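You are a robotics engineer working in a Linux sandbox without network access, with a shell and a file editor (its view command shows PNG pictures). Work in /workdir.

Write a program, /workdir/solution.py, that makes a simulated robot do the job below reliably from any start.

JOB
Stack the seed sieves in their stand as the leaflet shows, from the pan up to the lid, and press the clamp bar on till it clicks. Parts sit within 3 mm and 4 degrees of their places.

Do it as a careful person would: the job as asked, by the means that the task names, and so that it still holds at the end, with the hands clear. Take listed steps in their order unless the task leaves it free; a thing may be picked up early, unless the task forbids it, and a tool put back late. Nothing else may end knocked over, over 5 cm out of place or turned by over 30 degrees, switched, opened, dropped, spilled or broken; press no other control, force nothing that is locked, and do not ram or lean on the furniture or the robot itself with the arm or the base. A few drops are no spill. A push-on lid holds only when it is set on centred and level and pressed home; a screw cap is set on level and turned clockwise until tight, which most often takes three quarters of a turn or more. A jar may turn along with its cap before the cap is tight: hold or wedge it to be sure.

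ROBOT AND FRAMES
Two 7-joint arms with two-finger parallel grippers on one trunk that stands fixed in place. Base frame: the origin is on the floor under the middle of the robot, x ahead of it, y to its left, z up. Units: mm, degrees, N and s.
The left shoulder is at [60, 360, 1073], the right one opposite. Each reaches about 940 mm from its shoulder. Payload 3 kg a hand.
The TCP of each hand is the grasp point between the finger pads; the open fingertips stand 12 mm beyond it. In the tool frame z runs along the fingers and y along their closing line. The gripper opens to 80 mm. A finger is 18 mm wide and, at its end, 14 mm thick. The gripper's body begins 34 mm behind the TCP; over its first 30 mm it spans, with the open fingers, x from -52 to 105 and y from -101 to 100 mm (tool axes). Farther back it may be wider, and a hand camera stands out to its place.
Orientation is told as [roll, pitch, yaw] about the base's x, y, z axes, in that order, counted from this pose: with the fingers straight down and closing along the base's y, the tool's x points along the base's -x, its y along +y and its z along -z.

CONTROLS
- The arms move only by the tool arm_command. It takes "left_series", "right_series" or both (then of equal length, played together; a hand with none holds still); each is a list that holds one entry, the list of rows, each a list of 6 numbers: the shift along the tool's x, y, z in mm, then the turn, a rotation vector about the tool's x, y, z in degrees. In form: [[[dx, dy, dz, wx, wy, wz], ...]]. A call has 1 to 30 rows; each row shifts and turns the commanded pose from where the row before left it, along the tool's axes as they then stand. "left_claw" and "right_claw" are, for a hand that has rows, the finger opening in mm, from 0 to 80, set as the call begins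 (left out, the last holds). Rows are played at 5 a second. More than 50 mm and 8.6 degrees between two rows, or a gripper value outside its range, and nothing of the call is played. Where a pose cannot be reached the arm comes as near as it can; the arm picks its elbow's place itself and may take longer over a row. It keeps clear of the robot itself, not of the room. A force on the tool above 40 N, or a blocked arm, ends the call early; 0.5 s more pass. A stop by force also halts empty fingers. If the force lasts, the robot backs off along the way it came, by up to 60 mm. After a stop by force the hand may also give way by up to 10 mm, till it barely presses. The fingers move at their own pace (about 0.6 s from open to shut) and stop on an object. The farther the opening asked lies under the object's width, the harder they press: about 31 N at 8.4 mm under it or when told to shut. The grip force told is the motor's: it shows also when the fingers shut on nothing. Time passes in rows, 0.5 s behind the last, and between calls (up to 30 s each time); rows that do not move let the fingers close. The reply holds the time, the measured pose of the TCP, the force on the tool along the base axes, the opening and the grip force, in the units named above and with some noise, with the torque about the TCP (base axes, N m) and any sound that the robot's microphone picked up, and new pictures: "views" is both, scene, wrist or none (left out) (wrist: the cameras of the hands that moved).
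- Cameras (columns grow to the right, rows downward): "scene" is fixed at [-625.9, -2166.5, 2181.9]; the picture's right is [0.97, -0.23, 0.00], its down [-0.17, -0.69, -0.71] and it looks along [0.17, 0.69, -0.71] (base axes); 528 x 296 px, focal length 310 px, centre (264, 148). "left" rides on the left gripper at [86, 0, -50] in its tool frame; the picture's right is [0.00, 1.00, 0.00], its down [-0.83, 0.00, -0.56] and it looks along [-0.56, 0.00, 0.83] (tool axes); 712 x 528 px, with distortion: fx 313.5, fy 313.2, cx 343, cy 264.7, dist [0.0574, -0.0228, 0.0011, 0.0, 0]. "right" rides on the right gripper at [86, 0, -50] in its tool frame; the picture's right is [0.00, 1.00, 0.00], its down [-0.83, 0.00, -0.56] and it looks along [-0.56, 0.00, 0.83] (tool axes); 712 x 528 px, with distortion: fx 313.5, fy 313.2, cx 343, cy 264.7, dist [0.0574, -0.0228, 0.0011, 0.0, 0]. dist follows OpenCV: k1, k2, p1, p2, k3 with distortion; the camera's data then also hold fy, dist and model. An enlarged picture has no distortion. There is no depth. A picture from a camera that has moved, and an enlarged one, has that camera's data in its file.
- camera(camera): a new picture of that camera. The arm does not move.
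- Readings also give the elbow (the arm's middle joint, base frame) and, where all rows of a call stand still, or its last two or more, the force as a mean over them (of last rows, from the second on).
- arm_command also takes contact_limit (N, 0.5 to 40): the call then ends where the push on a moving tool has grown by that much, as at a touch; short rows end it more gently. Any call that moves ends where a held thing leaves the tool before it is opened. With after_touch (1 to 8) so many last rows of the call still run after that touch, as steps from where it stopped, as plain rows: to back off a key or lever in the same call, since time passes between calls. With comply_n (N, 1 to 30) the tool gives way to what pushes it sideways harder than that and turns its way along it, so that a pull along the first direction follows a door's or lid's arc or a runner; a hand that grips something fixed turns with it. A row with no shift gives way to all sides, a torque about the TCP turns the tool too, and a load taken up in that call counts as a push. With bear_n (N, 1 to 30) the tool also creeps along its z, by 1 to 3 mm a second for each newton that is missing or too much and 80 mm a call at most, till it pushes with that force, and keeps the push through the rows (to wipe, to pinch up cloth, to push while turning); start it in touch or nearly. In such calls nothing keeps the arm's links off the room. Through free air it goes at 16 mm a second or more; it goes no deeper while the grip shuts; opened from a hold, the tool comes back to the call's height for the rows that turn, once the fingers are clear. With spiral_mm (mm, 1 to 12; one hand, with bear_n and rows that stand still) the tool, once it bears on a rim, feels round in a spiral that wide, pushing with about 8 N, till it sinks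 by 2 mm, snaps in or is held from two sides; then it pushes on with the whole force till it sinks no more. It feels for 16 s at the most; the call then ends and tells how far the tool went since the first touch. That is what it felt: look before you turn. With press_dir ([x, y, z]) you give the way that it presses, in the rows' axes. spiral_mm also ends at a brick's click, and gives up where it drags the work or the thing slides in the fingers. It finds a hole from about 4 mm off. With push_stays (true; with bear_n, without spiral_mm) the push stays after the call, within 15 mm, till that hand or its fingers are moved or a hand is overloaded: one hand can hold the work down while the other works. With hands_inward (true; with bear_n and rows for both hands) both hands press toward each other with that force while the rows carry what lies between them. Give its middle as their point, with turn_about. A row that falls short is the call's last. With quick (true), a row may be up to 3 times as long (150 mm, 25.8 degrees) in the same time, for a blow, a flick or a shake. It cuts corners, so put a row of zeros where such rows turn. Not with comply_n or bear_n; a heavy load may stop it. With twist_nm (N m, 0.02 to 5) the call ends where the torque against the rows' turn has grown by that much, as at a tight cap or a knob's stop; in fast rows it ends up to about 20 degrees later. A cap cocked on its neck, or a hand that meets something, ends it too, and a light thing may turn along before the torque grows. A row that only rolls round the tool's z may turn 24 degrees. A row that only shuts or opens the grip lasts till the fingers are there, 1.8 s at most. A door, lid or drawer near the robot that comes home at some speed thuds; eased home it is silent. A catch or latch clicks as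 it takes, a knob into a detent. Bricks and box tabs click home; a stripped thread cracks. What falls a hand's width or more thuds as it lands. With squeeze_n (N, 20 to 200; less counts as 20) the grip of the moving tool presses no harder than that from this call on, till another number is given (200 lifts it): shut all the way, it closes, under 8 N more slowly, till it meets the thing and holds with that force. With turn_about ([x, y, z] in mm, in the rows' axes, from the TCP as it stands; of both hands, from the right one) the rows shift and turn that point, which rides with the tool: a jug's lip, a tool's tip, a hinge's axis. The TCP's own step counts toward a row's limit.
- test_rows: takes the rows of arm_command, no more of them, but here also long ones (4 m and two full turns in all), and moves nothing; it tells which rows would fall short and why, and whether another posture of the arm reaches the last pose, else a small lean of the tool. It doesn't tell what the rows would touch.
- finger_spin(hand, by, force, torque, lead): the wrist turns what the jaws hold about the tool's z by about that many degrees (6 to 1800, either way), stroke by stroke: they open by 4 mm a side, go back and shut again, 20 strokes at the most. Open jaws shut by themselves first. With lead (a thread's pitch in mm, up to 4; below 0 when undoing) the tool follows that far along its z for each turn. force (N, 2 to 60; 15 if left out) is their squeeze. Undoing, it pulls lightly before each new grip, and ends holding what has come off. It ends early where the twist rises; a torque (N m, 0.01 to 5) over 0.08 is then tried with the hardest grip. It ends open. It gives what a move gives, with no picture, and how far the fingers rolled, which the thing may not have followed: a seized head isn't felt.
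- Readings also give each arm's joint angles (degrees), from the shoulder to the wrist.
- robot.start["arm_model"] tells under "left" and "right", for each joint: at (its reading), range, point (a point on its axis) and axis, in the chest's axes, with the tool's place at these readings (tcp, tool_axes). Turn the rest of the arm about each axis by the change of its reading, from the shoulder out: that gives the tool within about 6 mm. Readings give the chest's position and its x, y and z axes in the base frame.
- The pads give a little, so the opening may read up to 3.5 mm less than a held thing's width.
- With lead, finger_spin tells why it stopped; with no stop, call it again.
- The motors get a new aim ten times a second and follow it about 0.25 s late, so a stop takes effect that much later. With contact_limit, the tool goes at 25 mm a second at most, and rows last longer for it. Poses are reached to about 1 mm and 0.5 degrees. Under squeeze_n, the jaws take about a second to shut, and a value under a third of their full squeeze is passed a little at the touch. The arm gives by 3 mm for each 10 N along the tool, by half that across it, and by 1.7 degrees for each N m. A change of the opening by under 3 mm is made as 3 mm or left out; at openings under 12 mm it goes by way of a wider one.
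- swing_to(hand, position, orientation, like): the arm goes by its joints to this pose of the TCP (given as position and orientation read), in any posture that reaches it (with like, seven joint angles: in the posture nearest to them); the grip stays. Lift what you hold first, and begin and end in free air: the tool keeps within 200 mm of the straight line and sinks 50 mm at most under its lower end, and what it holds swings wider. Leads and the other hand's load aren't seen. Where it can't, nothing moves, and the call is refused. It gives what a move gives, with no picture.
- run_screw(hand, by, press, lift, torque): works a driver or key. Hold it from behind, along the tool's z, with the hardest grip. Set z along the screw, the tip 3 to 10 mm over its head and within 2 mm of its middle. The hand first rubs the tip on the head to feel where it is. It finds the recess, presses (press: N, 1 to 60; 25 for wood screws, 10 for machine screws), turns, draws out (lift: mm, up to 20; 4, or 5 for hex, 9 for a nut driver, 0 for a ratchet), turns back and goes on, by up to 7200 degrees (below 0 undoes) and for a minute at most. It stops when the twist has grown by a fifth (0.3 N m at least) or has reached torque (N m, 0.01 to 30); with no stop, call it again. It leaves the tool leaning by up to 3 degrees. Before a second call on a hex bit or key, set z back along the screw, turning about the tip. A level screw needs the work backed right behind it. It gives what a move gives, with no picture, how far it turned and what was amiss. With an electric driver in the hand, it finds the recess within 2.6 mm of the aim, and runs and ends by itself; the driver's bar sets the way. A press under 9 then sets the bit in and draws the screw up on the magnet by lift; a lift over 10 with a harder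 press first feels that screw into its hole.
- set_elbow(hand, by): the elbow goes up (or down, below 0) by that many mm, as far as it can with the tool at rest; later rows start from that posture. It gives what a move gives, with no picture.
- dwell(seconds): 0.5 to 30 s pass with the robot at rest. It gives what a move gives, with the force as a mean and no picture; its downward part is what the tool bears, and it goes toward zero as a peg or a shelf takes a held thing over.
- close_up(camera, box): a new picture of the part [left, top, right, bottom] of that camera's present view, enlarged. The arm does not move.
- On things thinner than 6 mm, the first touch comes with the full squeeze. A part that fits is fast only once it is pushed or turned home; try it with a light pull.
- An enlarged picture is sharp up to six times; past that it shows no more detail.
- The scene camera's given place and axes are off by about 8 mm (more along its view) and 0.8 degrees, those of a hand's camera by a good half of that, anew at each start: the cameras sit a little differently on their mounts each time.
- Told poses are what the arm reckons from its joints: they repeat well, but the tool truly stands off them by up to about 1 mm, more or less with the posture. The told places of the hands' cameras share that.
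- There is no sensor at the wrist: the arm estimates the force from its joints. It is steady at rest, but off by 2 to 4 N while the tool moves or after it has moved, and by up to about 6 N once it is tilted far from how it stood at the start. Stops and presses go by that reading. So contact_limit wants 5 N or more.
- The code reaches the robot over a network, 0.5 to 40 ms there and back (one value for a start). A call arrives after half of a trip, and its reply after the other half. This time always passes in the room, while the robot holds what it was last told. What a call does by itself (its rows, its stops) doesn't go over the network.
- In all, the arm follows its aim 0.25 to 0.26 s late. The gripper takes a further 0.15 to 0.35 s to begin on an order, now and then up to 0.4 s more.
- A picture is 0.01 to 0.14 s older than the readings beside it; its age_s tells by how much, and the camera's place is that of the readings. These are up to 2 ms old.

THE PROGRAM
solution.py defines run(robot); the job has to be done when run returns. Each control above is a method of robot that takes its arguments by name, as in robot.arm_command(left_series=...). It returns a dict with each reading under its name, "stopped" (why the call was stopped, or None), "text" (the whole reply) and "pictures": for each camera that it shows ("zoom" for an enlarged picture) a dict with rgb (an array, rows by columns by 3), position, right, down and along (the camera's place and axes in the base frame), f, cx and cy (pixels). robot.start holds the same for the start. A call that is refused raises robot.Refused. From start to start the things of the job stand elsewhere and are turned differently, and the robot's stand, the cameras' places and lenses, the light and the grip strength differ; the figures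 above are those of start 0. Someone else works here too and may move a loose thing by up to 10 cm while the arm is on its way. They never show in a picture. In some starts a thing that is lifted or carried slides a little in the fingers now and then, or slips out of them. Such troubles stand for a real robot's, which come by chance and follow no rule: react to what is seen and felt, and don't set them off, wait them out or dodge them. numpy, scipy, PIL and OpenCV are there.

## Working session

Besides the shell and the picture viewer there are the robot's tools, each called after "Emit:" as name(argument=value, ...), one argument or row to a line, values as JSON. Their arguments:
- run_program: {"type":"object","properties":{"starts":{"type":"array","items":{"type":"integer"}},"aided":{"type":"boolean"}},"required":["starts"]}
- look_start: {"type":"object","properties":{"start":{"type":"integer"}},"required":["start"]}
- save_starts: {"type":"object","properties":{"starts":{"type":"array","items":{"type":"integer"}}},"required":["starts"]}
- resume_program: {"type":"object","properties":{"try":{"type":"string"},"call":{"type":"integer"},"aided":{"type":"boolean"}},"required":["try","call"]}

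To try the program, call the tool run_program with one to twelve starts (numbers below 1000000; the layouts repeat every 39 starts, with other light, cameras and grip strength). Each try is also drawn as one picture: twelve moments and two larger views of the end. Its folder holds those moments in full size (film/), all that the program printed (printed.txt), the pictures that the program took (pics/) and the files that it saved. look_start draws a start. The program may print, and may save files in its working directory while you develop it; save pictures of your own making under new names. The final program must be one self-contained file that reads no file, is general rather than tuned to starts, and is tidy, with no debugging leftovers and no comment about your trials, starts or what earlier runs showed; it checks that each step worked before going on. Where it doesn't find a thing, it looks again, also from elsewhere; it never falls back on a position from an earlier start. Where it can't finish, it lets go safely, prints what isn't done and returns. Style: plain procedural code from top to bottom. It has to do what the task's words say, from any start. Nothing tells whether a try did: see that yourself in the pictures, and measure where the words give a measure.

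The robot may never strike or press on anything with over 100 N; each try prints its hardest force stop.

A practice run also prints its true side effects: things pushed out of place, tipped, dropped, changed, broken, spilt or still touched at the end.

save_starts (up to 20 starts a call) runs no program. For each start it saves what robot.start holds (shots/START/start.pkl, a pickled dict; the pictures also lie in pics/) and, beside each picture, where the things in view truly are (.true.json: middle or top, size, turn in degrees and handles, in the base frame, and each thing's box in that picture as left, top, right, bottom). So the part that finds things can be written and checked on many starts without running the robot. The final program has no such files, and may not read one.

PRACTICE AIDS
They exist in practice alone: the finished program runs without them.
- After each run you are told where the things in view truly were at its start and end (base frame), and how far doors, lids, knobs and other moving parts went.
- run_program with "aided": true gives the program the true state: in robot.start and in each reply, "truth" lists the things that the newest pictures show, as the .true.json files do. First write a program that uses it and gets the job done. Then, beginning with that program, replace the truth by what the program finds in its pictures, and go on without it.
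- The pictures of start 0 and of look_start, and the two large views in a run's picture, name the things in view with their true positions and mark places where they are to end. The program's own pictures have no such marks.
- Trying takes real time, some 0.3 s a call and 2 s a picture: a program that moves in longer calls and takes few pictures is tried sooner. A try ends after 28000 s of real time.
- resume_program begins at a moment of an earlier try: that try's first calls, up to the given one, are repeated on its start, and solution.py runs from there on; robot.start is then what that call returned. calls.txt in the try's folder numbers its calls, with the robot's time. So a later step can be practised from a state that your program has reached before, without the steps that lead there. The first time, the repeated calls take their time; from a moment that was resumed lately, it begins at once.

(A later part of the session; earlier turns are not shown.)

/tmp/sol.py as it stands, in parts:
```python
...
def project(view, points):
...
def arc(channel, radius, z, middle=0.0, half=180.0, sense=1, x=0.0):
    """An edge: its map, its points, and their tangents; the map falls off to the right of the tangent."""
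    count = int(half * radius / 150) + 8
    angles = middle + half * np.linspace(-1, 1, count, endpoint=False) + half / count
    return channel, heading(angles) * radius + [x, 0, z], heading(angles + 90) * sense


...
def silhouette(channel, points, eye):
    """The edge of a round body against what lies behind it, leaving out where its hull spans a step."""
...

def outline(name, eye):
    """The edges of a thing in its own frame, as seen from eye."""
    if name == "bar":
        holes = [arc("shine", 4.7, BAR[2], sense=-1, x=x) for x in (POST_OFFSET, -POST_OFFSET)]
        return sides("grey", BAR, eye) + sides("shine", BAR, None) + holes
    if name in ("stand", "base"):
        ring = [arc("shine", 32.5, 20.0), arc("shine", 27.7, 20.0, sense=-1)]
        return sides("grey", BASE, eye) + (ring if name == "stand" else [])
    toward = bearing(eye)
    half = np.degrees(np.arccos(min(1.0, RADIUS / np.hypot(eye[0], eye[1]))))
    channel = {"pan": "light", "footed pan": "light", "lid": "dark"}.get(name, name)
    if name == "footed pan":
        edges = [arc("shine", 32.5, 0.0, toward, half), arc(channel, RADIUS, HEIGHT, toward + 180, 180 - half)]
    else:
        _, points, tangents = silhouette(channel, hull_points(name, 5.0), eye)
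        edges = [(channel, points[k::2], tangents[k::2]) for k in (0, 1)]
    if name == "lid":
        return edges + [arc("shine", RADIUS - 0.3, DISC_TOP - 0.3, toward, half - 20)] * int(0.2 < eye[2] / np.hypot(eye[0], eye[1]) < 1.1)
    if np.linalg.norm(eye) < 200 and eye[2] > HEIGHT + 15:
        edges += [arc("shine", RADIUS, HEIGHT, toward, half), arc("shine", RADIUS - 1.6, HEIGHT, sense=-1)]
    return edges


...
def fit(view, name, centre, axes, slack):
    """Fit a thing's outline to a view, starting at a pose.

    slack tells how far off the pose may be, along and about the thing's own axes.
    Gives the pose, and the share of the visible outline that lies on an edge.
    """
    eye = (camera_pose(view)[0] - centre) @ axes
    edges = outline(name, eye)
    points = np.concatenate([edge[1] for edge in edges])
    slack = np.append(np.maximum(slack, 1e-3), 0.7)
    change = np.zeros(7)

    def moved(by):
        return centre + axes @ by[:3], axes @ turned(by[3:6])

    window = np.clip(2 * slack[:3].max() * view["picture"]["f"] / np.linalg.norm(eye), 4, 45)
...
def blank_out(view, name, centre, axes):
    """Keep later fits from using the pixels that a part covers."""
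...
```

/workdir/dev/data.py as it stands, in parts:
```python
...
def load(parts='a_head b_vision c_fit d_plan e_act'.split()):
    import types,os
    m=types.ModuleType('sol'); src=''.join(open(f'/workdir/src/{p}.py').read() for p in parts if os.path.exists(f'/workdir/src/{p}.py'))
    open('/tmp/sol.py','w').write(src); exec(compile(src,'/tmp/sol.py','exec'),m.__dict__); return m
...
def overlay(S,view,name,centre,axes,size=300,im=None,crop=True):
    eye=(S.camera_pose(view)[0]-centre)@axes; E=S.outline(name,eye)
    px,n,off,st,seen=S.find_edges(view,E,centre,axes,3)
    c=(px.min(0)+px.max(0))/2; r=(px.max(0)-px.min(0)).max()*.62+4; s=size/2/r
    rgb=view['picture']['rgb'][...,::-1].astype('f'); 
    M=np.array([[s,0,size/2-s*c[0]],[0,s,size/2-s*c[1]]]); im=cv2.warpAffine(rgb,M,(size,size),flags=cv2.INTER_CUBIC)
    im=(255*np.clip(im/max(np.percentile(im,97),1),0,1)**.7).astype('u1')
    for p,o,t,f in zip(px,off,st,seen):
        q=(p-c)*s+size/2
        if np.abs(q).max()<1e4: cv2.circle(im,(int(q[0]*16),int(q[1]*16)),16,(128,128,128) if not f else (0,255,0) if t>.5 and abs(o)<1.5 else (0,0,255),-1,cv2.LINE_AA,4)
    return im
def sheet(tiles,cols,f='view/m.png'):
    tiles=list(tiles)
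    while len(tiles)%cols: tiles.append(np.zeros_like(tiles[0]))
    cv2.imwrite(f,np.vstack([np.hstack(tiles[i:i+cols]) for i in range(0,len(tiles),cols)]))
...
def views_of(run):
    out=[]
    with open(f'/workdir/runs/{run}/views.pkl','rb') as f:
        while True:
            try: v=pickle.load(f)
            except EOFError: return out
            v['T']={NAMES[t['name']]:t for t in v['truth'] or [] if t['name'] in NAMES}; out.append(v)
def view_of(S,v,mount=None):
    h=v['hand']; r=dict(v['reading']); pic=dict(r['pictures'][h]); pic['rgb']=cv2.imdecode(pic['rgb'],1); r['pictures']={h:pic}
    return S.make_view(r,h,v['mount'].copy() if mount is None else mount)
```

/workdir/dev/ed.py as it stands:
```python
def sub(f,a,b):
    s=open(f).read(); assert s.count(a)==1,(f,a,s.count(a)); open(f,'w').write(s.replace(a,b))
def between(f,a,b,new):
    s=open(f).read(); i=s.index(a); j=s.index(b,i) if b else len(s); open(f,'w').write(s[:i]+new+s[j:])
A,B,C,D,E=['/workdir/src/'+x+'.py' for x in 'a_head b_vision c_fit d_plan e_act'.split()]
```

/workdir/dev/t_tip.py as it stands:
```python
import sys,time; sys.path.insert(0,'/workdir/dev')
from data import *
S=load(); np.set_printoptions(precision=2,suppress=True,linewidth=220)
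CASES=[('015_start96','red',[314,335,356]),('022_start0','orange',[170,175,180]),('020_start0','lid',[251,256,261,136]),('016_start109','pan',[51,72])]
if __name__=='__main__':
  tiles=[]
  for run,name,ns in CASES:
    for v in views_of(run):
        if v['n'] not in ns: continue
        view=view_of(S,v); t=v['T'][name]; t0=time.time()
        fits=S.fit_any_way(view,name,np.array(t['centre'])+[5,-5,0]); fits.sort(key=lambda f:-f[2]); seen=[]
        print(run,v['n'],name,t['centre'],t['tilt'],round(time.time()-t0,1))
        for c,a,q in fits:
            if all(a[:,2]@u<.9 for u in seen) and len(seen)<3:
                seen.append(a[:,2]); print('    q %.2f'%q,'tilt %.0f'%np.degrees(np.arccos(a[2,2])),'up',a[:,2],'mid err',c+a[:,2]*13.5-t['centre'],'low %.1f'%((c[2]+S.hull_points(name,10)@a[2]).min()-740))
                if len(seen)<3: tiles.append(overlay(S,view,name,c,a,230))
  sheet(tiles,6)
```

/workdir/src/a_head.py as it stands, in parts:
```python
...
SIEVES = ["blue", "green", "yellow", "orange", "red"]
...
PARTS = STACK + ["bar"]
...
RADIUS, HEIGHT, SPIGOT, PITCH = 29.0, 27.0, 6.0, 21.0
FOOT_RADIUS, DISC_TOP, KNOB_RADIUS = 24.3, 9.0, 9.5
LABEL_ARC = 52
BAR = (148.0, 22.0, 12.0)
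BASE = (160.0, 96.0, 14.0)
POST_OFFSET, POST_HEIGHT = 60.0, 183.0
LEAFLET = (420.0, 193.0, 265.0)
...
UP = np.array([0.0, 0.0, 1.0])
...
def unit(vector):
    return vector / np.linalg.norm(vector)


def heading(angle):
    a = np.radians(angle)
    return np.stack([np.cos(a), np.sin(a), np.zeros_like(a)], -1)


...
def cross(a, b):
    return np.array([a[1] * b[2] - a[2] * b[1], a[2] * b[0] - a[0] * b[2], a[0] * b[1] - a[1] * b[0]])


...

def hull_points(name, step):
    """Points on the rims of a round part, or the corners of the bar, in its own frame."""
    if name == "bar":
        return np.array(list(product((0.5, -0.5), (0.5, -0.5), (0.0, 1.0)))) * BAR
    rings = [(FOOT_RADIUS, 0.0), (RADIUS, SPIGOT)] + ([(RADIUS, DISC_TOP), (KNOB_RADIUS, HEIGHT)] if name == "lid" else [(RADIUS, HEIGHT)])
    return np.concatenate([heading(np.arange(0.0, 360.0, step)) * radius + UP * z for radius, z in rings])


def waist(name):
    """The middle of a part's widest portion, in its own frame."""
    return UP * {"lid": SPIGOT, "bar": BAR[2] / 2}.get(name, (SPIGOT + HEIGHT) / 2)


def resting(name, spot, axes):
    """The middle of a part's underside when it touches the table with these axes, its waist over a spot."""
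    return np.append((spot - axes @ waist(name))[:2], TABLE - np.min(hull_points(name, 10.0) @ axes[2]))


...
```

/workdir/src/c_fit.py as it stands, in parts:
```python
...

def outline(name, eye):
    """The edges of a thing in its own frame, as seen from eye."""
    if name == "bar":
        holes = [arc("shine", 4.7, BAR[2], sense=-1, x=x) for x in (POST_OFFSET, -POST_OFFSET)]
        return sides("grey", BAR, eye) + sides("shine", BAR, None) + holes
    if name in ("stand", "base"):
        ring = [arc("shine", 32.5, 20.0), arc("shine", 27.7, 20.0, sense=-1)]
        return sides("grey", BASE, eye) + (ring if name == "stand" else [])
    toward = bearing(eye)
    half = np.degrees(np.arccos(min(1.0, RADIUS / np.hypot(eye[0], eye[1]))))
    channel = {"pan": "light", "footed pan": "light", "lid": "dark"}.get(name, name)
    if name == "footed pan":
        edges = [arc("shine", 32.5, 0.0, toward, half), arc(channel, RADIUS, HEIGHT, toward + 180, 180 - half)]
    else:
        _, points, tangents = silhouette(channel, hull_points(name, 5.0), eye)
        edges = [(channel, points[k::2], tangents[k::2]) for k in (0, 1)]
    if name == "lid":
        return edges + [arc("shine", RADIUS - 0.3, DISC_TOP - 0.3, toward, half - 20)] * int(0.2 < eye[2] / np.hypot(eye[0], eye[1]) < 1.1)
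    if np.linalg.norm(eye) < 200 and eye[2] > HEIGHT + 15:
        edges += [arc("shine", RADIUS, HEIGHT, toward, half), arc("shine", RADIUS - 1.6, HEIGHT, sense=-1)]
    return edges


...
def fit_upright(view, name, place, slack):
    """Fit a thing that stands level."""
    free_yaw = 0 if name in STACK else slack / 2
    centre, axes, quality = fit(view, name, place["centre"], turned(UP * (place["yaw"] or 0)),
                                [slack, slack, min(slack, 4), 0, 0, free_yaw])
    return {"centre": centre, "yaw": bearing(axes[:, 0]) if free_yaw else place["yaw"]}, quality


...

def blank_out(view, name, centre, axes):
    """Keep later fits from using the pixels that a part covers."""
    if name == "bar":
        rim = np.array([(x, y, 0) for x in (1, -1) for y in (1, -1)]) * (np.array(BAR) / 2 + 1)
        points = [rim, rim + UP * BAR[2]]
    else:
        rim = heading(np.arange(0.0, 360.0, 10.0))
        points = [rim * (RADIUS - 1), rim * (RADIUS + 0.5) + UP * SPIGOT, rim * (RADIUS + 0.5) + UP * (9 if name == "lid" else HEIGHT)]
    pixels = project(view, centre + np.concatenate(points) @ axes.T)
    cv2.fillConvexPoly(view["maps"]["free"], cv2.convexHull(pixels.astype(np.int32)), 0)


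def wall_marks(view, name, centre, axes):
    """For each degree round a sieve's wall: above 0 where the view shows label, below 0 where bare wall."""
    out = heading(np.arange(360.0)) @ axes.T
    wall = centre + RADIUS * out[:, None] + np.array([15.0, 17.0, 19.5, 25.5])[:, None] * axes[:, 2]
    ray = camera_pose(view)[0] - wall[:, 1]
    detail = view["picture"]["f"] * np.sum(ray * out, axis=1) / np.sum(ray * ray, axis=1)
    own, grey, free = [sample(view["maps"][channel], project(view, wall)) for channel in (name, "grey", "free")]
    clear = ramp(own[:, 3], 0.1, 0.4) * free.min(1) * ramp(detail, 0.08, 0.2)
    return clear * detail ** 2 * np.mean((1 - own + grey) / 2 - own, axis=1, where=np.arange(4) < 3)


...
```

```bash
cd /workdir; cp -r src /tmp/src_v4; time python3 dev/t_replay.py 014 015 016 > /tmp/replay_new.txt 2>&1; grep -v start109 /tmp/replay_new.txt; grep -c start109 /tmp/replay_new.txt
```

```text
  !! ('start96', 145, 'blue') ['fetch', 'look_at_held'] the stand is not where it was [('base', np.float64(0.94))]
  !! ('start96', 181, 'blue') ['fetch', 'look_at_held'] the stand is not where it was [('base', np.float64(0.85))]
  seated? ('start96', 188, 'blue') False true tilt 0 est 0.2 dz [ 5.2 -7.6 -0.7] err [-0.5 -0.6 -0.7] q 0.78
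  !! ('start96', 201, 'green') ['fetch', 'look_at_held'] the stand is not where it was [('base', np.float64(0.83))]
  seated? ('start96', 208, 'green') False true tilt 0 est 0.2 dz [ 5.7 -6.7 -1.2] err [-0.1 -0.8 -1.2] q 0.85
  !! ('start96', 239, 'yellow') ['fetch', 'look_at_held'] the stand is not where it was [('base', np.float64(0.7))]
  seated? ('start96', 249, 'yellow') False true tilt 0 est 3.3 dz [ 6.3 -6.6  0.2] err [ 0.7 -1.8  0.2] q 0.77
  !! ('start96', 262, 'orange') ['fetch', 'look_at_held'] the stand is not where it was [('base', np.float64(0.79))]
  seated? ('start96', 270, 'orange') False true tilt 0 est 0.5 dz [ 7.3 -5.5 -0.7] err [-0.3 -0.7 -0.7] q 0.96
  !! ('start99', 272, 'lid') ['fetch', 'inspect'] it is not where it was [('lid', np.float64(0.55))]
  !! ('start104', 186, 'lid') ['fetch', 'inspect'] it is not where it was [('lid', np.float64(0.39))]
  !! ('start105', 141, 'orange') ['fetch', 'inspect'] it is not where it was [('orange', np.float64(0.5))]
  !! ('start107', 195, 'lid') ['fetch', 'inspect'] it is not where it was [('lid', np.float64(0.3))]
  !! ('start111', 194, 'lid') ['fetch', 'inspect'] it is not where it was [('lid', np.float64(0.54))]
aim bar        n= 23 mean [0.3 0. ] sd [0.6 0.8] q 0.78/0.62 worst 95#337[0.3 1.9] 106#258[ 1.4 -1.8]
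aim lid        n= 19 mean [-0.2 -0.1] sd [0.9 0.6] q 0.67/0.57 worst 114#232[-1.9 -1.3] 106#191[-1.5  0.8]
aim pan        n= 23 mean [ 0.1 -0.1] sd [0.5 0.4] q 0.78/0.68 worst 111#30[ 0.9 -0.2] 102#31[ 0.2 -0.8]
aim sieve      n=137 mean [ 1.1 -0. ] sd [1.2 0.6] q 0.83/0.11 worst 96#241[9.3 0.5] 96#183[ 8.8 -1.7]
base           n=202 mean [ 0.4  0.1 -1.5] sd [0.9 0.9 0.8] q 0.80/0.11 worst 96#264[-0.4  6.7 -1.1] 96#183[ 6.3 -1.4 -0.3]
below          n=130 mean [ 0.5 -0.1 -0.7] sd [0.9 0.7 0.6] q 0.75/0.35 worst 96#241[ 5.3 -1.5  0.3] 90#119[ 2.1  0.1 -1.1]
held bar       n= 46 mean [-0.2  0.1  0.5 -0.1] sd [0.6 0.7 0.4 0.2] q 0.69/0.49 worst 95#335[ 0.2 -1.8  1.1  0.1] 95#337[ 0.2 -1.7  0.4  0. ]
held lid       n= 38 mean [ 0.9 -0.  -0.7  0.3] sd [1.  0.6 1.2 0.3] q 0.84/0.56 worst 110#257[ 2.8  0.1 -1.4  0.2] 113#181[ 2.7 -0.8 -2.2  0.3]
held pan       n= 49 mean [ 0.1  0.3  0.5 -0.1] sd [0.7 0.9 0.5 0.3] q 0.79/0.45 worst 91#49[-0.   2.3 -1.1 -0.3] 115#29[-1.   2.   0.6 -0.1]
held sieve     n=258 mean [-0.4  0.   0.7 -0.2] sd [0.8 0.7 0.5 0.7] q 0.88/0.64 worst 114#182[-2.9 -0.2  1.7  2.3] 114#72[-0.  -0.1  1.9 -2.6]
inspect bar    n= 44 mean [-0.2  0.1  0.2] sd [0.7 0.6 0.4] q 0.90/0.64 worst 99#305[-1.7  0.5  0.4] 99#289[-1.7  1.   0.7]
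inspect lid    n= 24 mean [ 0.9  0.1 -0.1] sd [1.1 0.6 0.7] q 0.95/0.88 worst 97#221[ 2.5 -0.6 -0.1] 108#228[ 2.4  0.3 -0.8]
inspect pan    n= 29 mean [ 0.5  0.3 -0.5] sd [0.9 0.9 0.8] q 0.98/0.88 worst 109#21[ 3.  -1.2 -3.2] 93#21[ 2.1  1.3 -1.1]
inspect sieve  n=199 mean [ 0.4 -0.  -0.7] sd [0.7 0.7 0.5] q 0.92/0.78 worst 110#119[ 3.1  0.1 -1. ] 114#62[ 2.7 -0.2 -1.9]
label          n=121 mean [-0.1  0.1] sd [0.7 1.3] q 1.00/1.00 worst 112#57[0. 3.] 99#173[0. 3.]
mount          n=251 mean [ 1.2  0.1 -1.1] sd [2.7 2.5 4.8] q 1.00/1.00 worst 114#199[  4.4   3.2 -11.2] 114#154[  4.5   3.3 -11. ]
seated lid     n= 23 mean [-0.1  0.  -0.3 -0.1 -0.1] sd [0.5 0.6 0.6 0.3 0.3] q 0.96/0.90 worst 103#226[-1.4  0.3 -1.9  0.  -0.1] 110#264[ 0.6  1.2  0.3 -0.3 -0.3]
seated pan     n= 25 mean [ 0.9  0.2 -1.3 -0.3  0. ] sd [0.8 0.6 0.7 0.3 0.2] q 0.78/0.72 worst 93#38[ 2.8  0.6 -1.6 -0.3  0.1] 112#36[ 2.3  0.5 -1.8 -0.6 -0.2]
seated sieve   n=121 mean [ 0.3 -0.  -1.   0.4  0. ] sd [0.7 0.7 0.6 0.5 0.4] q 0.89/0.73 worst 103#60[-0.   0.2 -3.4  1.1 -0.1] 96#249[-1.8  0.5  0.2  3.3  0.2]
stand          n=184 mean [-0.2  0.1] sd [0.5 0.7] q 0.83/0.58 worst 110#149[-0.1  2. ] 110#127[0. 2.]
survey         n=234 mean [ 0. -0.] sd [0.9 1. ] q 1.00/1.00 worst 109#5[4.  1.8] 109#5[ 3.3 -0.9]
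survey mount   n= 26 mean [ 0.6  0.9 -2.   1.7  0.  -1.3] sd [2.2 2.  5.2 2.1 1.7 4. ] q 1.00/1.00 worst 101#4[ -0.1   2.3 -11.6   1.5   0.7   1.2] 92#5[ 3.7  0.6 -8.9 -0.2 -0.3  3.5]
take bar       n= 32 mean [-0.2  0.1  0.3] sd [0.8 0.6 0.3] q 0.90/0.63 worst 110#298[ 1.8 -0.9 -0.1] 99#308[-1.7  0.5  0.6]
take lid       n= 20 mean [ 2.5  0.1 -2.3] sd [0.9 0.7 0.4] q 0.80/0.56 worst 108#231[ 3.8  0.7 -2.5] 110#252[ 3.7  1.8 -2.5]
take pan       n= 28 mean [0.1 0.4 0.2] sd [0.8 0.8 0.3] q 0.96/0.73 worst 109#24[ 2.3 -1.  -0.7] 110#24[1.4 1.8 0.1]
take sieve     n=171 mean [-0.3  0.1  0.2] sd [0.9 0.7 0.4] q 0.81/0.63 worst 95#205[ 3.  -1.3  0.3] 90#88[-2.5 -0.1  1.6]
13
real	2m30.490s
user	4m52.574s
sys	0m1.221s
```

```bash
cd /workdir; diff /tmp/src_v3/c_fit.py src/c_fit.py | head -90; cat > dev/t_lid2.py <<'E'
import sys,os; sys.path.insert(0,'/workdir/dev')
from data import *
S=load(); np.set_printoptions(precision=1,suppress=True,linewidth=220)
tiles=[]
for a in sys.argv[1:]:
    run,n=a.split('#'); run=sorted(r for r in os.listdir('runs') if r.endswith(run) and os.path.exists(f'runs/{r}/views.pkl'))[-1]
    v=[v for v in views_of(run) if v['n']==int(n)][0]; view=view_of(S,v)
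    nm=S.PARTS[min(7,len(v['seated']))]; t=v['T'][nm]; c=np.array(t['centre'][:2]+[t['foot_top_z'][0]],float)
    tiles.append(overlay(S,view,nm,c,np.eye(3),380))
    f,q=S.fit_upright(view,nm,dict(centre=c,yaw=None),4); tiles.append(overlay(S,view,nm,f['centre'],np.eye(3),380)); print(a,nm,f['centre']-c,round(q,2))
sheet(tiles,4)
E
python3 dev/t_lid2.py start104#186 start108#231 start105#141 018_start116#28
```

```text
22a23,38
> def silhouette(channel, points, eye):
>     """The edge of a round body against what lies behind it, leaving out where its hull spans a step."""
>     ahead = unit(points.mean(0) - eye)
>     right = unit(cross(ahead, np.eye(3)[np.argmin(np.abs(ahead))]))
>     flat = (points - eye) @ np.array([right, cross(ahead, right)]).T / ((points - eye) @ ahead)[:, None]
>     first = cv2.convexHull(flat.astype(np.float32), clockwise=True, returnPoints=False).ravel()
>     last = np.roll(first, -1)
>     radii = np.hypot(points[:, 0], points[:, 1])
>     lengths = np.linalg.norm(flat[last] - flat[first], axis=1) * (np.abs(radii[last] - radii[first]) < 0.1)
>     marks = np.linspace(0, lengths.sum(), 64, endpoint=False)
>     piece = np.searchsorted(np.cumsum(lengths), marks, side="right")
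>     chords = (points[last] - points[first])[piece]
>     beyond = (np.cumsum(lengths)[piece] - marks) / lengths[piece]
>     return channel, points[last[piece]] - chords * beyond[:, None], chords / np.linalg.norm(chords, axis=1, keepdims=True)
> 
> 
34c50,54
<     edges = [arc("shine", 32.5, 0.0, toward, half) if name == "footed pan" else arc(channel, RADIUS, SPIGOT, toward, half)]
---
>     if name == "footed pan":
>         edges = [arc("shine", 32.5, 0.0, toward, half), arc(channel, RADIUS, HEIGHT, toward + 180, 180 - half)]
>     else:
>         _, points, tangents = silhouette(channel, hull_points(name, 5.0), eye)
>         edges = [(channel, points[k::2], tangents[k::2]) for k in (0, 1)]
36,41c56,57
<         if eye[2] > 1.1 * np.hypot(eye[0], eye[1]):
<             return edges + [arc(channel, RADIUS, 9.0, toward + 180, 180 - half)]
<         rim = arc("shine", RADIUS - 0.3, 8.7, toward, half - 20)
<         return edges + [rim] + [arc(channel, RADIUS, 9.0, toward + side * 110, 35) for side in (1, -1)]
<     edges.append(arc(channel, RADIUS, HEIGHT, toward + 180, 180 - half))
<     if np.linalg.norm(eye) < 200:
---
>         return edges + [arc("shine", RADIUS - 0.3, DISC_TOP - 0.3, toward, half - 20)] * int(0.2 < eye[2] / np.hypot(eye[0], eye[1]) < 1.1)
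>     if np.linalg.norm(eye) < 200 and eye[2] > HEIGHT + 15:
108a125,132
> 
> 
> def fit_any_way(view, name, spot):
>     """Fit a part that lies on the table in an unknown attitude, from many beginnings."""
>     tilts = {"lid": (20, 140), "bar": (10,)}.get(name, (25, 90))
>     starts = [np.eye(3), turned([180.0, 0, 0])] + [turned(tilt * heading(way)) for tilt in tilts for way in np.arange(0.0, 360.0, 30.0)]
>     fits = [fit(view, name, resting(name, spot, axes), axes, [8, 8, 8, 12, 12, 0]) for axes in starts]
>     return fits
start104#186 lid [-2.4  1.6 -3.4] 0.62
start108#231 lid [-3.4  0.4 -2.3] 0.68
start105#141 orange [ 0.5 -1.1  1.2] 0.51
018_start116#28 pan [0. 0. 0.] 0.0
```

View /workdir/view/m.png

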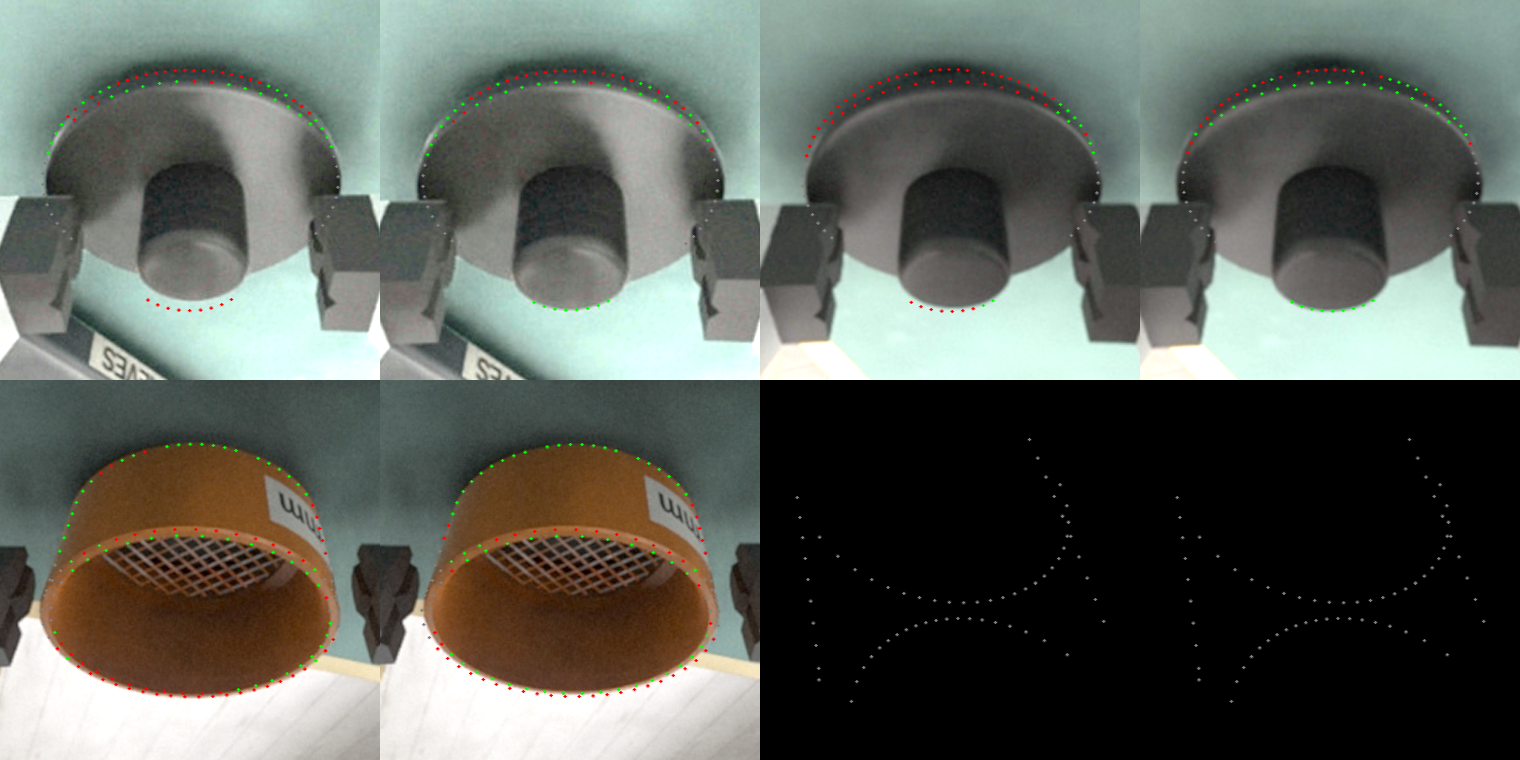

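```bash
cd /workdir; PYTHONPATH=dev python3 - <<'E'
from ed import *
sub(A,'''FOOT_RADIUS, DISC_TOP, KNOB_RADIUS = 24.3, 9.0, 9.5
''','')
sub(A,'''LABEL_ARC = 52
''','''LABEL_ARC = 52
DRUMS = {name: [(24.3, 0.0, SPIGOT), (RADIUS, SPIGOT, HEIGHT)] for name in ["pan"] + SIEVES}  # radius, bottom, top
DRUMS["lid"] = [(24.3, 0.0, SPIGOT), (RADIUS, SPIGOT, 9.0), (9.2, 9.0, 25.5)]
''')
between(A,'def hull_points','def waist','''def rims(drum):
    return np.concatenate([heading(np.arange(0.0, 360.0, 6.0)) * drum[0] + UP * z for z in drum[1:]])


def hull_points(name):
    """Points on the rims of a round part, or the corners of the bar, in its own frame."""
    if name == "bar":
        return np.array(list(product((0.5, -0.5), (0.5, -0.5), (0.0, 1.0)))) * BAR
    return np.concatenate([rims(drum) for drum in DRUMS[name]])


''')
sub(A,'hull_points(name, 10.0)','hull_points(name)')
between(C,'def silhouette','def outline','''def silhouette(drums, eye):
    """Points and tangents along the edge of a round part against what lies behind it."""
    ahead = unit(UP * HEIGHT / 2 - eye)
    right = unit(cross(ahead, np.eye(3)[np.argmin(np.abs(ahead))]))

    def flat(points):
        return ((points - eye) @ np.array([right, cross(ahead, right)]).T / ((points - eye) @ ahead)[:, None]).astype(np.float32)

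    loops = [rim[cv2.convexHull(flat(rim), clockwise=True, returnPoints=False).ravel()] for rim in map(rims, drums)]
    found = []
    for loop in loops:
        chords = np.roll(loop, -1, axis=0) - loop
        lengths = np.linalg.norm(flat(loop + chords) - flat(loop), axis=1)
        marks = np.arange(0, lengths.sum(), 2.7 / np.linalg.norm(eye))
        piece = np.searchsorted(np.cumsum(lengths), marks, side="right")
        points = loop[piece] + chords[piece] * (1 - (np.cumsum(lengths)[piece] - marks) / lengths[piece])[:, None]
        others = [flat(other) for other in loops if other is not loop]
        found += [(point, unit(chord)) for point, chord, spot in zip(points, chords[piece], flat(points).tolist())
                  if all(cv2.pointPolygonTest(other, spot, False) < 0 for other in others)]
    return np.transpose(found, (1, 0, 2))


''')
sub(C,'silhouette(channel, hull_points(name, 5.0), eye)','silhouette(DRUMS[name], eye)')
sub(C,'_, points, tangents = sil','points, tangents = sil')
sub(C,'DISC_TOP - 0.3','8.7')
between(C,'def blank_out','def wall_marks','''def blank_out(view, name, centre, axes):
    """Keep later fits from using the pixels that a part covers."""
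    for points in [hull_points(name)] if name == "bar" else map(rims, DRUMS[name]):
        pixels = project(view, centre + (points + np.sign(points) * [0.7, 0.7, 0]) @ axes.T)
        cv2.fillConvexPoly(view["maps"]["free"], cv2.convexHull(pixels.astype(np.int32)), 0)


''')
E
sed -i 's/S.hull_points(name,10)/S.hull_points(name)/' dev/t_tip.py
sed -i "s/run,n=a.split('#'); run=sorted/run,n,*nm=a.split('#'); run=sorted/; s/nm=S.PARTS\[min(7,len(v\['seated'\]))\]; t=/nm=nm[0] if nm else S.PARTS[min(7,len(v['seated']))]; t=/" dev/t_lid2.py
python3 dev/t_lid2.py start104#186 start108#231 start105#141 018_start116#28#orange
```

```text
start104#186 lid [-1.7  0.8 -1.1] 0.59
start108#231 lid [-2.1  0.2 -0.1] 0.67
start105#141 orange [ 0.5 -1.1  1.1] 0.51
018_start116#28#orange orange [ 5.8  2.7 -1.7] 0.6
```

View /workdir/view/m.png

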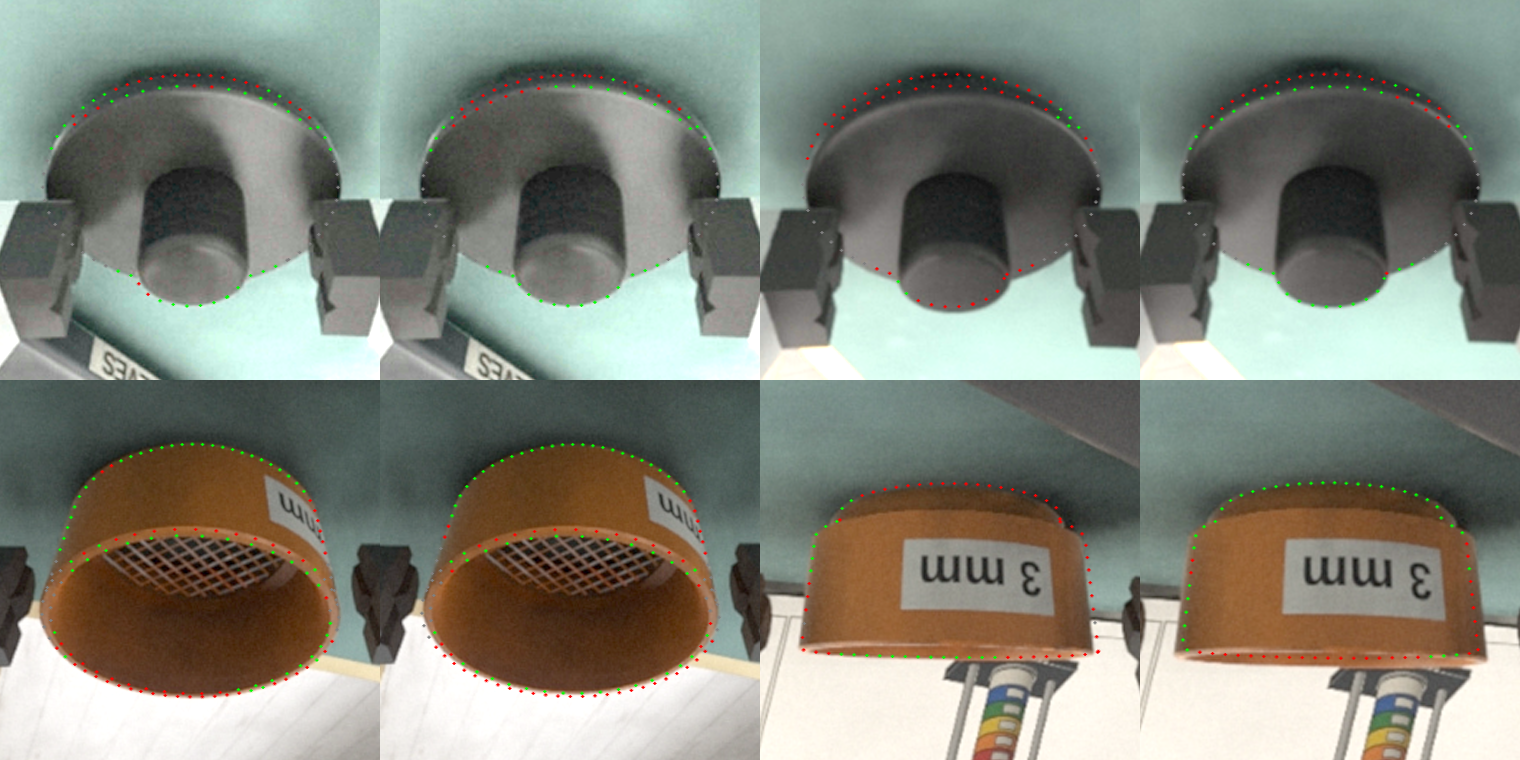

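```bash
cd /workdir; python3 dev/t_replay.py 014 015 016 > /tmp/replay_new.txt 2>&1; grep -v -e start109 -e start96 /tmp/replay_new.txt | cut -c1-150
```

```text
  !! ('start105', 141, 'orange') ['fetch', 'inspect'] it is not where it was [('orange', np.float64(0.51))]
  !! ('start107', 195, 'lid') ['fetch', 'inspect'] it is not where it was [('lid', np.float64(0.5))]
  !! ('start111', 194, 'lid') ['fetch', 'inspect'] it is not where it was [('lid', np.float64(0.52))]
aim bar        n= 23 mean [ 0.3 -0. ] sd [0.7 0.8] q 0.81/0.65 worst 95#337[0.3 1.9] 103#257[-0.4 -1.6]
aim lid        n= 21 mean [ 0.6 -0.2] sd [0.7 0.6] q 0.66/0.54 worst 115#242[ 2.1 -0.2] 108#238[1.7 0.6]
aim pan        n= 23 mean [ 0.2 -0.1] sd [0.5 0.4] q 0.78/0.68 worst 111#30[ 1.  -0.1] 97#32[ 0.9 -0.7]
aim sieve      n=137 mean [1.1 0.1] sd [1.3 0.9] q 0.82/0.11 worst 96#241[9.2 0.4] 96#183[ 8.6 -1.5]
base           n=204 mean [ 0.4  0.1 -1.5] sd [0.9 1.  0.9] q 0.80/0.11 worst 96#264[-1.6  7.7 -0.2] 96#203[-0.8  6.4 -1.1]
below          n=132 mean [ 0.6 -0.  -0.8] sd [0.9 0.8 0.6] q 0.75/0.24 worst 96#241[ 6.7 -0.1 -1.4] 96#203[1.3 5.  0.8]
held bar       n= 46 mean [-0.2  0.1  0.4 -0.1] sd [0.6 0.7 0.4 0.2] q 0.69/0.49 worst 95#335[ 0.2 -1.9  1.1  0.1] 95#337[ 0.2 -1.7  0.4  0. ]
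held lid       n= 42 mean [0.  0.1 0.6 0.1] sd [0.7 0.6 0.6 0.2] q 0.86/0.65 worst 98#224[-0.5  0.7  2.   0.2] 115#242[-0.3  0.8  1.6 -0.2]
held pan       n= 49 mean [ 0.1  0.3  0.5 -0.1] sd [0.7 0.9 0.5 0.3] q 0.80/0.44 worst 91#49[-0.1  2.3 -1.  -0.3] 115#29[-1.3  2.   0.8  0. ]
held sieve     n=258 mean [-0.3  0.   0.7 -0.2] sd [0.7 0.7 0.5 0.6] q 0.88/0.64 worst 114#182[-3.  -0.2  1.8  2.3] 114#72[ 0.1 -0.1  1.9 -2.6]
inspect bar    n= 44 mean [-0.2  0.1  0.1] sd [0.7 0.6 0.4] q 0.90/0.67 worst 99#289[-1.7  1.   0.7] 99#305[-1.7  0.5  0.4]
inspect lid    n= 24 mean [0.8 0.1 0. ] sd [1.1 0.6 0.7] q 0.96/0.85 worst 97#221[ 2.5 -0.6 -0.1] 108#228[ 2.2  0.3 -0.5]
inspect pan    n= 29 mean [ 0.5  0.3 -0.5] sd [0.9 0.9 0.8] q 0.98/0.88 worst 109#21[ 3.  -1.2 -3.2] 93#21[ 2.1  1.4 -1.1]
inspect sieve  n=199 mean [ 0.4 -0.  -0.7] sd [0.7 0.7 0.5] q 0.92/0.80 worst 110#119[ 3.1  0.1 -1. ] 114#62[ 2.7 -0.1 -2. ]
label          n=121 mean [-0.1  0.1] sd [0.7 1.3] q 1.00/1.00 worst 112#57[0. 3.] 99#173[0. 3.]
mount          n=253 mean [ 1.2  0.1 -1.2] sd [2.7 2.5 4.8] q 1.00/1.00 worst 114#199[  4.4   3.1 -11.1] 114#154[  4.5   3.3 -11. ]
seated lid     n= 23 mean [-0.1  0.  -0.3 -0.1 -0.1] sd [0.5 0.6 0.6 0.3 0.3] q 0.96/0.91 worst 103#226[-1.4  0.4 -1.9  0.1  0. ] 110#264[ 0.6  1.2  0
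seated pan     n= 25 mean [ 0.9  0.2 -1.3 -0.3  0. ] sd [0.7 0.6 0.7 0.3 0.2] q 0.78/0.72 worst 93#38[ 2.8  0.6 -1.6 -0.3  0.1] 112#36[ 2.3  0.5 -1.8 
seated sieve   n=121 mean [ 0.2 -0.1 -1.   0.5  0. ] sd [0.7 0.7 0.6 0.5 0.5] q 0.89/0.75 worst 103#60[-0.1  0.4 -3.4  1.3 -0.3] 105#155[-0.7  0.4 -3.
stand          n=186 mean [-0.2  0.1] sd [0.5 0.7] q 0.83/0.55 worst 110#149[-0.1  2. ] 110#127[0. 2.]
survey         n=234 mean [ 0. -0.] sd [0.9 1. ] q 1.00/1.00 worst 109#5[4.  1.8] 109#5[ 3.3 -0.9]
survey mount   n= 26 mean [ 0.6  0.9 -2.   1.7  0.  -1.3] sd [2.2 2.  5.2 2.  1.7 4. ] q 1.00/1.00 worst 101#4[ -0.1   2.3 -11.6   1.5   0.7   1.2] 92
take bar       n= 32 mean [-0.2  0.1  0.2] sd [0.8 0.6 0.3] q 0.90/0.63 worst 110#298[ 1.8 -0.9 -0.1] 99#308[-1.6  0.5  0.6]
take lid       n= 22 mean [ 0.9  0.1 -0. ] sd [0.8 0.5 0.4] q 0.81/0.56 worst 104#186[ 2.   0.4 -1.1] 97#224[ 1.9 -0.6  0.3]
take pan       n= 28 mean [0.1 0.4 0.2] sd [0.8 0.8 0.3] q 0.96/0.78 worst 109#24[ 2.3 -1.  -0.7] 110#24[1.5 1.7 0.1]
take sieve     n=171 mean [-0.3  0.   0.2] sd [0.9 0.7 0.4] q 0.82/0.65 worst 95#205[ 3.  -1.3  0.2] 110#81[0.  2.5 0.1]
```

```bash
cd /workdir; PYTHONPATH=dev python3 - <<'E'
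from ed import *
sub(C,'''def outline(name, eye):
    """The edges of a thing in its own frame, as seen from eye."""''','''def outline(name, eye, level):
    """The edges of a thing in its own frame, as seen from eye. The shading of its rims is known only when it is level."""''')
sub(C,'''    if name == "lid":
        return edges + [arc("shine", RADIUS - 0.3, 8.7, toward, half - 20)] * int(0.2 < eye[2] / np.hypot(eye[0], eye[1]) < 1.1)
    if np.linalg.norm(eye) < 200 and eye[2] > HEIGHT + 15:
''','''    if level and name == "lid" and 0.2 < eye[2] / np.hypot(eye[0], eye[1]) < 1.1:
        edges += [arc("shine", RADIUS - 0.3, 8.7, toward, half - 20)]
    if level and name != "lid" and np.linalg.norm(eye) < 200 and eye[2] > HEIGHT + 15:
''')
sub(C,'edges = outline(name, eye)','edges = outline(name, eye, axes[2, 2] > 0.95)')
E
sed -i 's/E=S.outline(name,eye)/E=S.outline(name,eye,axes[2,2]>.95)/' dev/data.py; python3 dev/t_tip.py
```

```text
015_start96 314 red [715.0, 83.0, 769.0] 90 0.3
    q 1.00 tilt 90 up [ 0.2   0.98 -0.  ] mid err [-0.6  -0.4   0.43] low 0.4
    q 0.76 tilt 84 up [-0.23 -0.97  0.1 ] mid err [0.08 3.62 0.04] low -0.6
    q 0.66 tilt 24 up [-0.4  -0.07  0.92] mid err [ 1.32 -8.6  -8.12] low -1.3
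015_start96 335 red [715.0, 83.0, 769.0] 90 0.3
    q 1.00 tilt 90 up [ 0.21  0.98 -0.01] mid err [-0.4  -0.39  0.26] low 0.2
    q 0.82 tilt 84 up [-0.23 -0.97  0.11] mid err [0.37 4.13 0.14] low -0.5
    q 0.63 tilt 16 up [-0.27  0.03  0.96] mid err [ 0.15 -8.38 -7.76] low 1.7
015_start96 356 red [715.0, 83.0, 769.0] 90 0.3
    q 1.00 tilt 90 up [ 0.21  0.98 -0.01] mid err [-0.61 -0.35  0.29] low 0.2
    q 0.82 tilt 84 up [-0.23 -0.97  0.11] mid err [0.18 3.99 0.04] low -0.6
    q 0.63 tilt 16 up [-0.28  0.02  0.96] mid err [-0.01 -8.42 -7.79] low 1.5
022_start0 170 orange [665.0, 494.0, 769.0] 90 0.3
    q 0.79 tilt 85 up [ 0.93 -0.36  0.09] mid err [-3.08  2.32  2.15] low 1.6
    q 0.78 tilt 89 up [-0.92  0.39  0.02] mid err [1.19 0.67 2.28] low 2.1
    q 0.58 tilt 23 up [0.21 0.34 0.92] mid err [-1.07 -0.1   0.28] low 7.2
022_start0 175 orange [665.0, 494.0, 769.0] 90 0.3
    q 0.94 tilt 90 up [-0.92  0.39 -0.  ] mid err [-1.49  0.45  2.32] low 2.3
    q 0.66 tilt 87 up [ 0.91 -0.4   0.05] mid err [-3.69  1.12  2.32] low 2.0
    q 0.54 tilt 46 up [ 0.29 -0.66  0.7 ] mid err [ 10.43   4.88 -11.6 ] low -9.4
022_start0 180 orange [665.0, 494.0, 769.0] 90 0.3
    q 0.85 tilt 90 up [-0.92  0.39  0.01] mid err [-0.32 -0.55  2.48] low 2.4
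    q 0.64 tilt 88 up [ 0.91 -0.42  0.03] mid err [-2.78  0.23  2.75] low 2.5
    q 0.53 tilt 40 up [-0.6  -0.23  0.76] mid err [-4.25  3.69  0.67] low 3.7
020_start0 136 lid [786.0, 57.0, 756.0] 142 0.2
    q 1.00 tilt 32 up [0.53 0.09 0.84] mid err [ 5.16 -0.03  3.59] low -4.8
    q 1.00 tilt 36 up [-0.57 -0.13  0.81] mid err [-3.71 -1.87  4.52] low -4.7
    q 1.00 tilt 143 up [ 0.59  0.13 -0.8 ] mid err [ 3.35 -0.29 -3.09] low -2.2
020_start0 251 lid [747.0, 329.0, 753.0] 180 0.3
    q 1.00 tilt 178 up [ 0.03  0.01 -1.  ] mid err [ 1.11 -0.23  1.16] low 1.9
    q 1.00 tilt 110 up [-0.93  0.08 -0.35] mid err [-1.48 -0.05  2.57] low -10.0
    q 1.00 tilt 0 up [0.   0.01 1.  ] mid err [ 0.78 -0.2  13.24] low 12.6
020_start0 256 lid [747.0, 329.0, 753.0] 180 0.3
    q 1.00 tilt 176 up [ 0.02  0.06 -1.  ] mid err [0.67 1.6  1.3 ] low 1.8
    q 1.00 tilt 109 up [-0.37 -0.87 -0.33] mid err [-0.37 -0.93  2.78] low -10.1
    q 0.98 tilt 1 up [ 0.   -0.02  1.  ] mid err [ 0.34  0.26 12.47] low 11.4
020_start0 261 lid [747.0, 329.0, 753.0] 180 0.3
    q 1.00 tilt 2 up [-0.   -0.03  1.  ] mid err [-0.79 -0.3  11.81] low 10.6
    q 1.00 tilt 180 up [-0. -0. -1.] mid err [-0.68 -0.88  0.5 ] low 1.5
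    q 0.98 tilt 111 up [-0.03  0.93 -0.36] mid err [-0.79  1.55  1.92] low -10.5
016_start109 51 pan [507.0, -63.0, 761.0] 19 0.3
    q 0.79 tilt 19 up [ 0.12 -0.31  0.94] mid err [ 1.13  2.33 -0.74] low -0.5
    q 0.63 tilt 102 up [-0.11  0.97 -0.2 ] mid err [ 1.69 -1.63  3.3 ] low -6.8
    q 0.58 tilt 110 up [-0.73  0.59 -0.34] mid err [ 4.92 -1.21  5.61] low -5.2
016_start109 72 pan [507.0, -63.0, 761.0] 19 0.3
    q 0.81 tilt 19 up [ 0.11 -0.31  0.94] mid err [ 0.78  2.35 -0.9 ] low -0.7
    q 0.65 tilt 177 up [ 0.   -0.05 -1.  ] mid err [0.1  4.31 4.96] low 11.1
    q 0.62 tilt 122 up [ 0.35  0.77 -0.53] mid err [-0.73 -1.37  5.39] low -5.3
```

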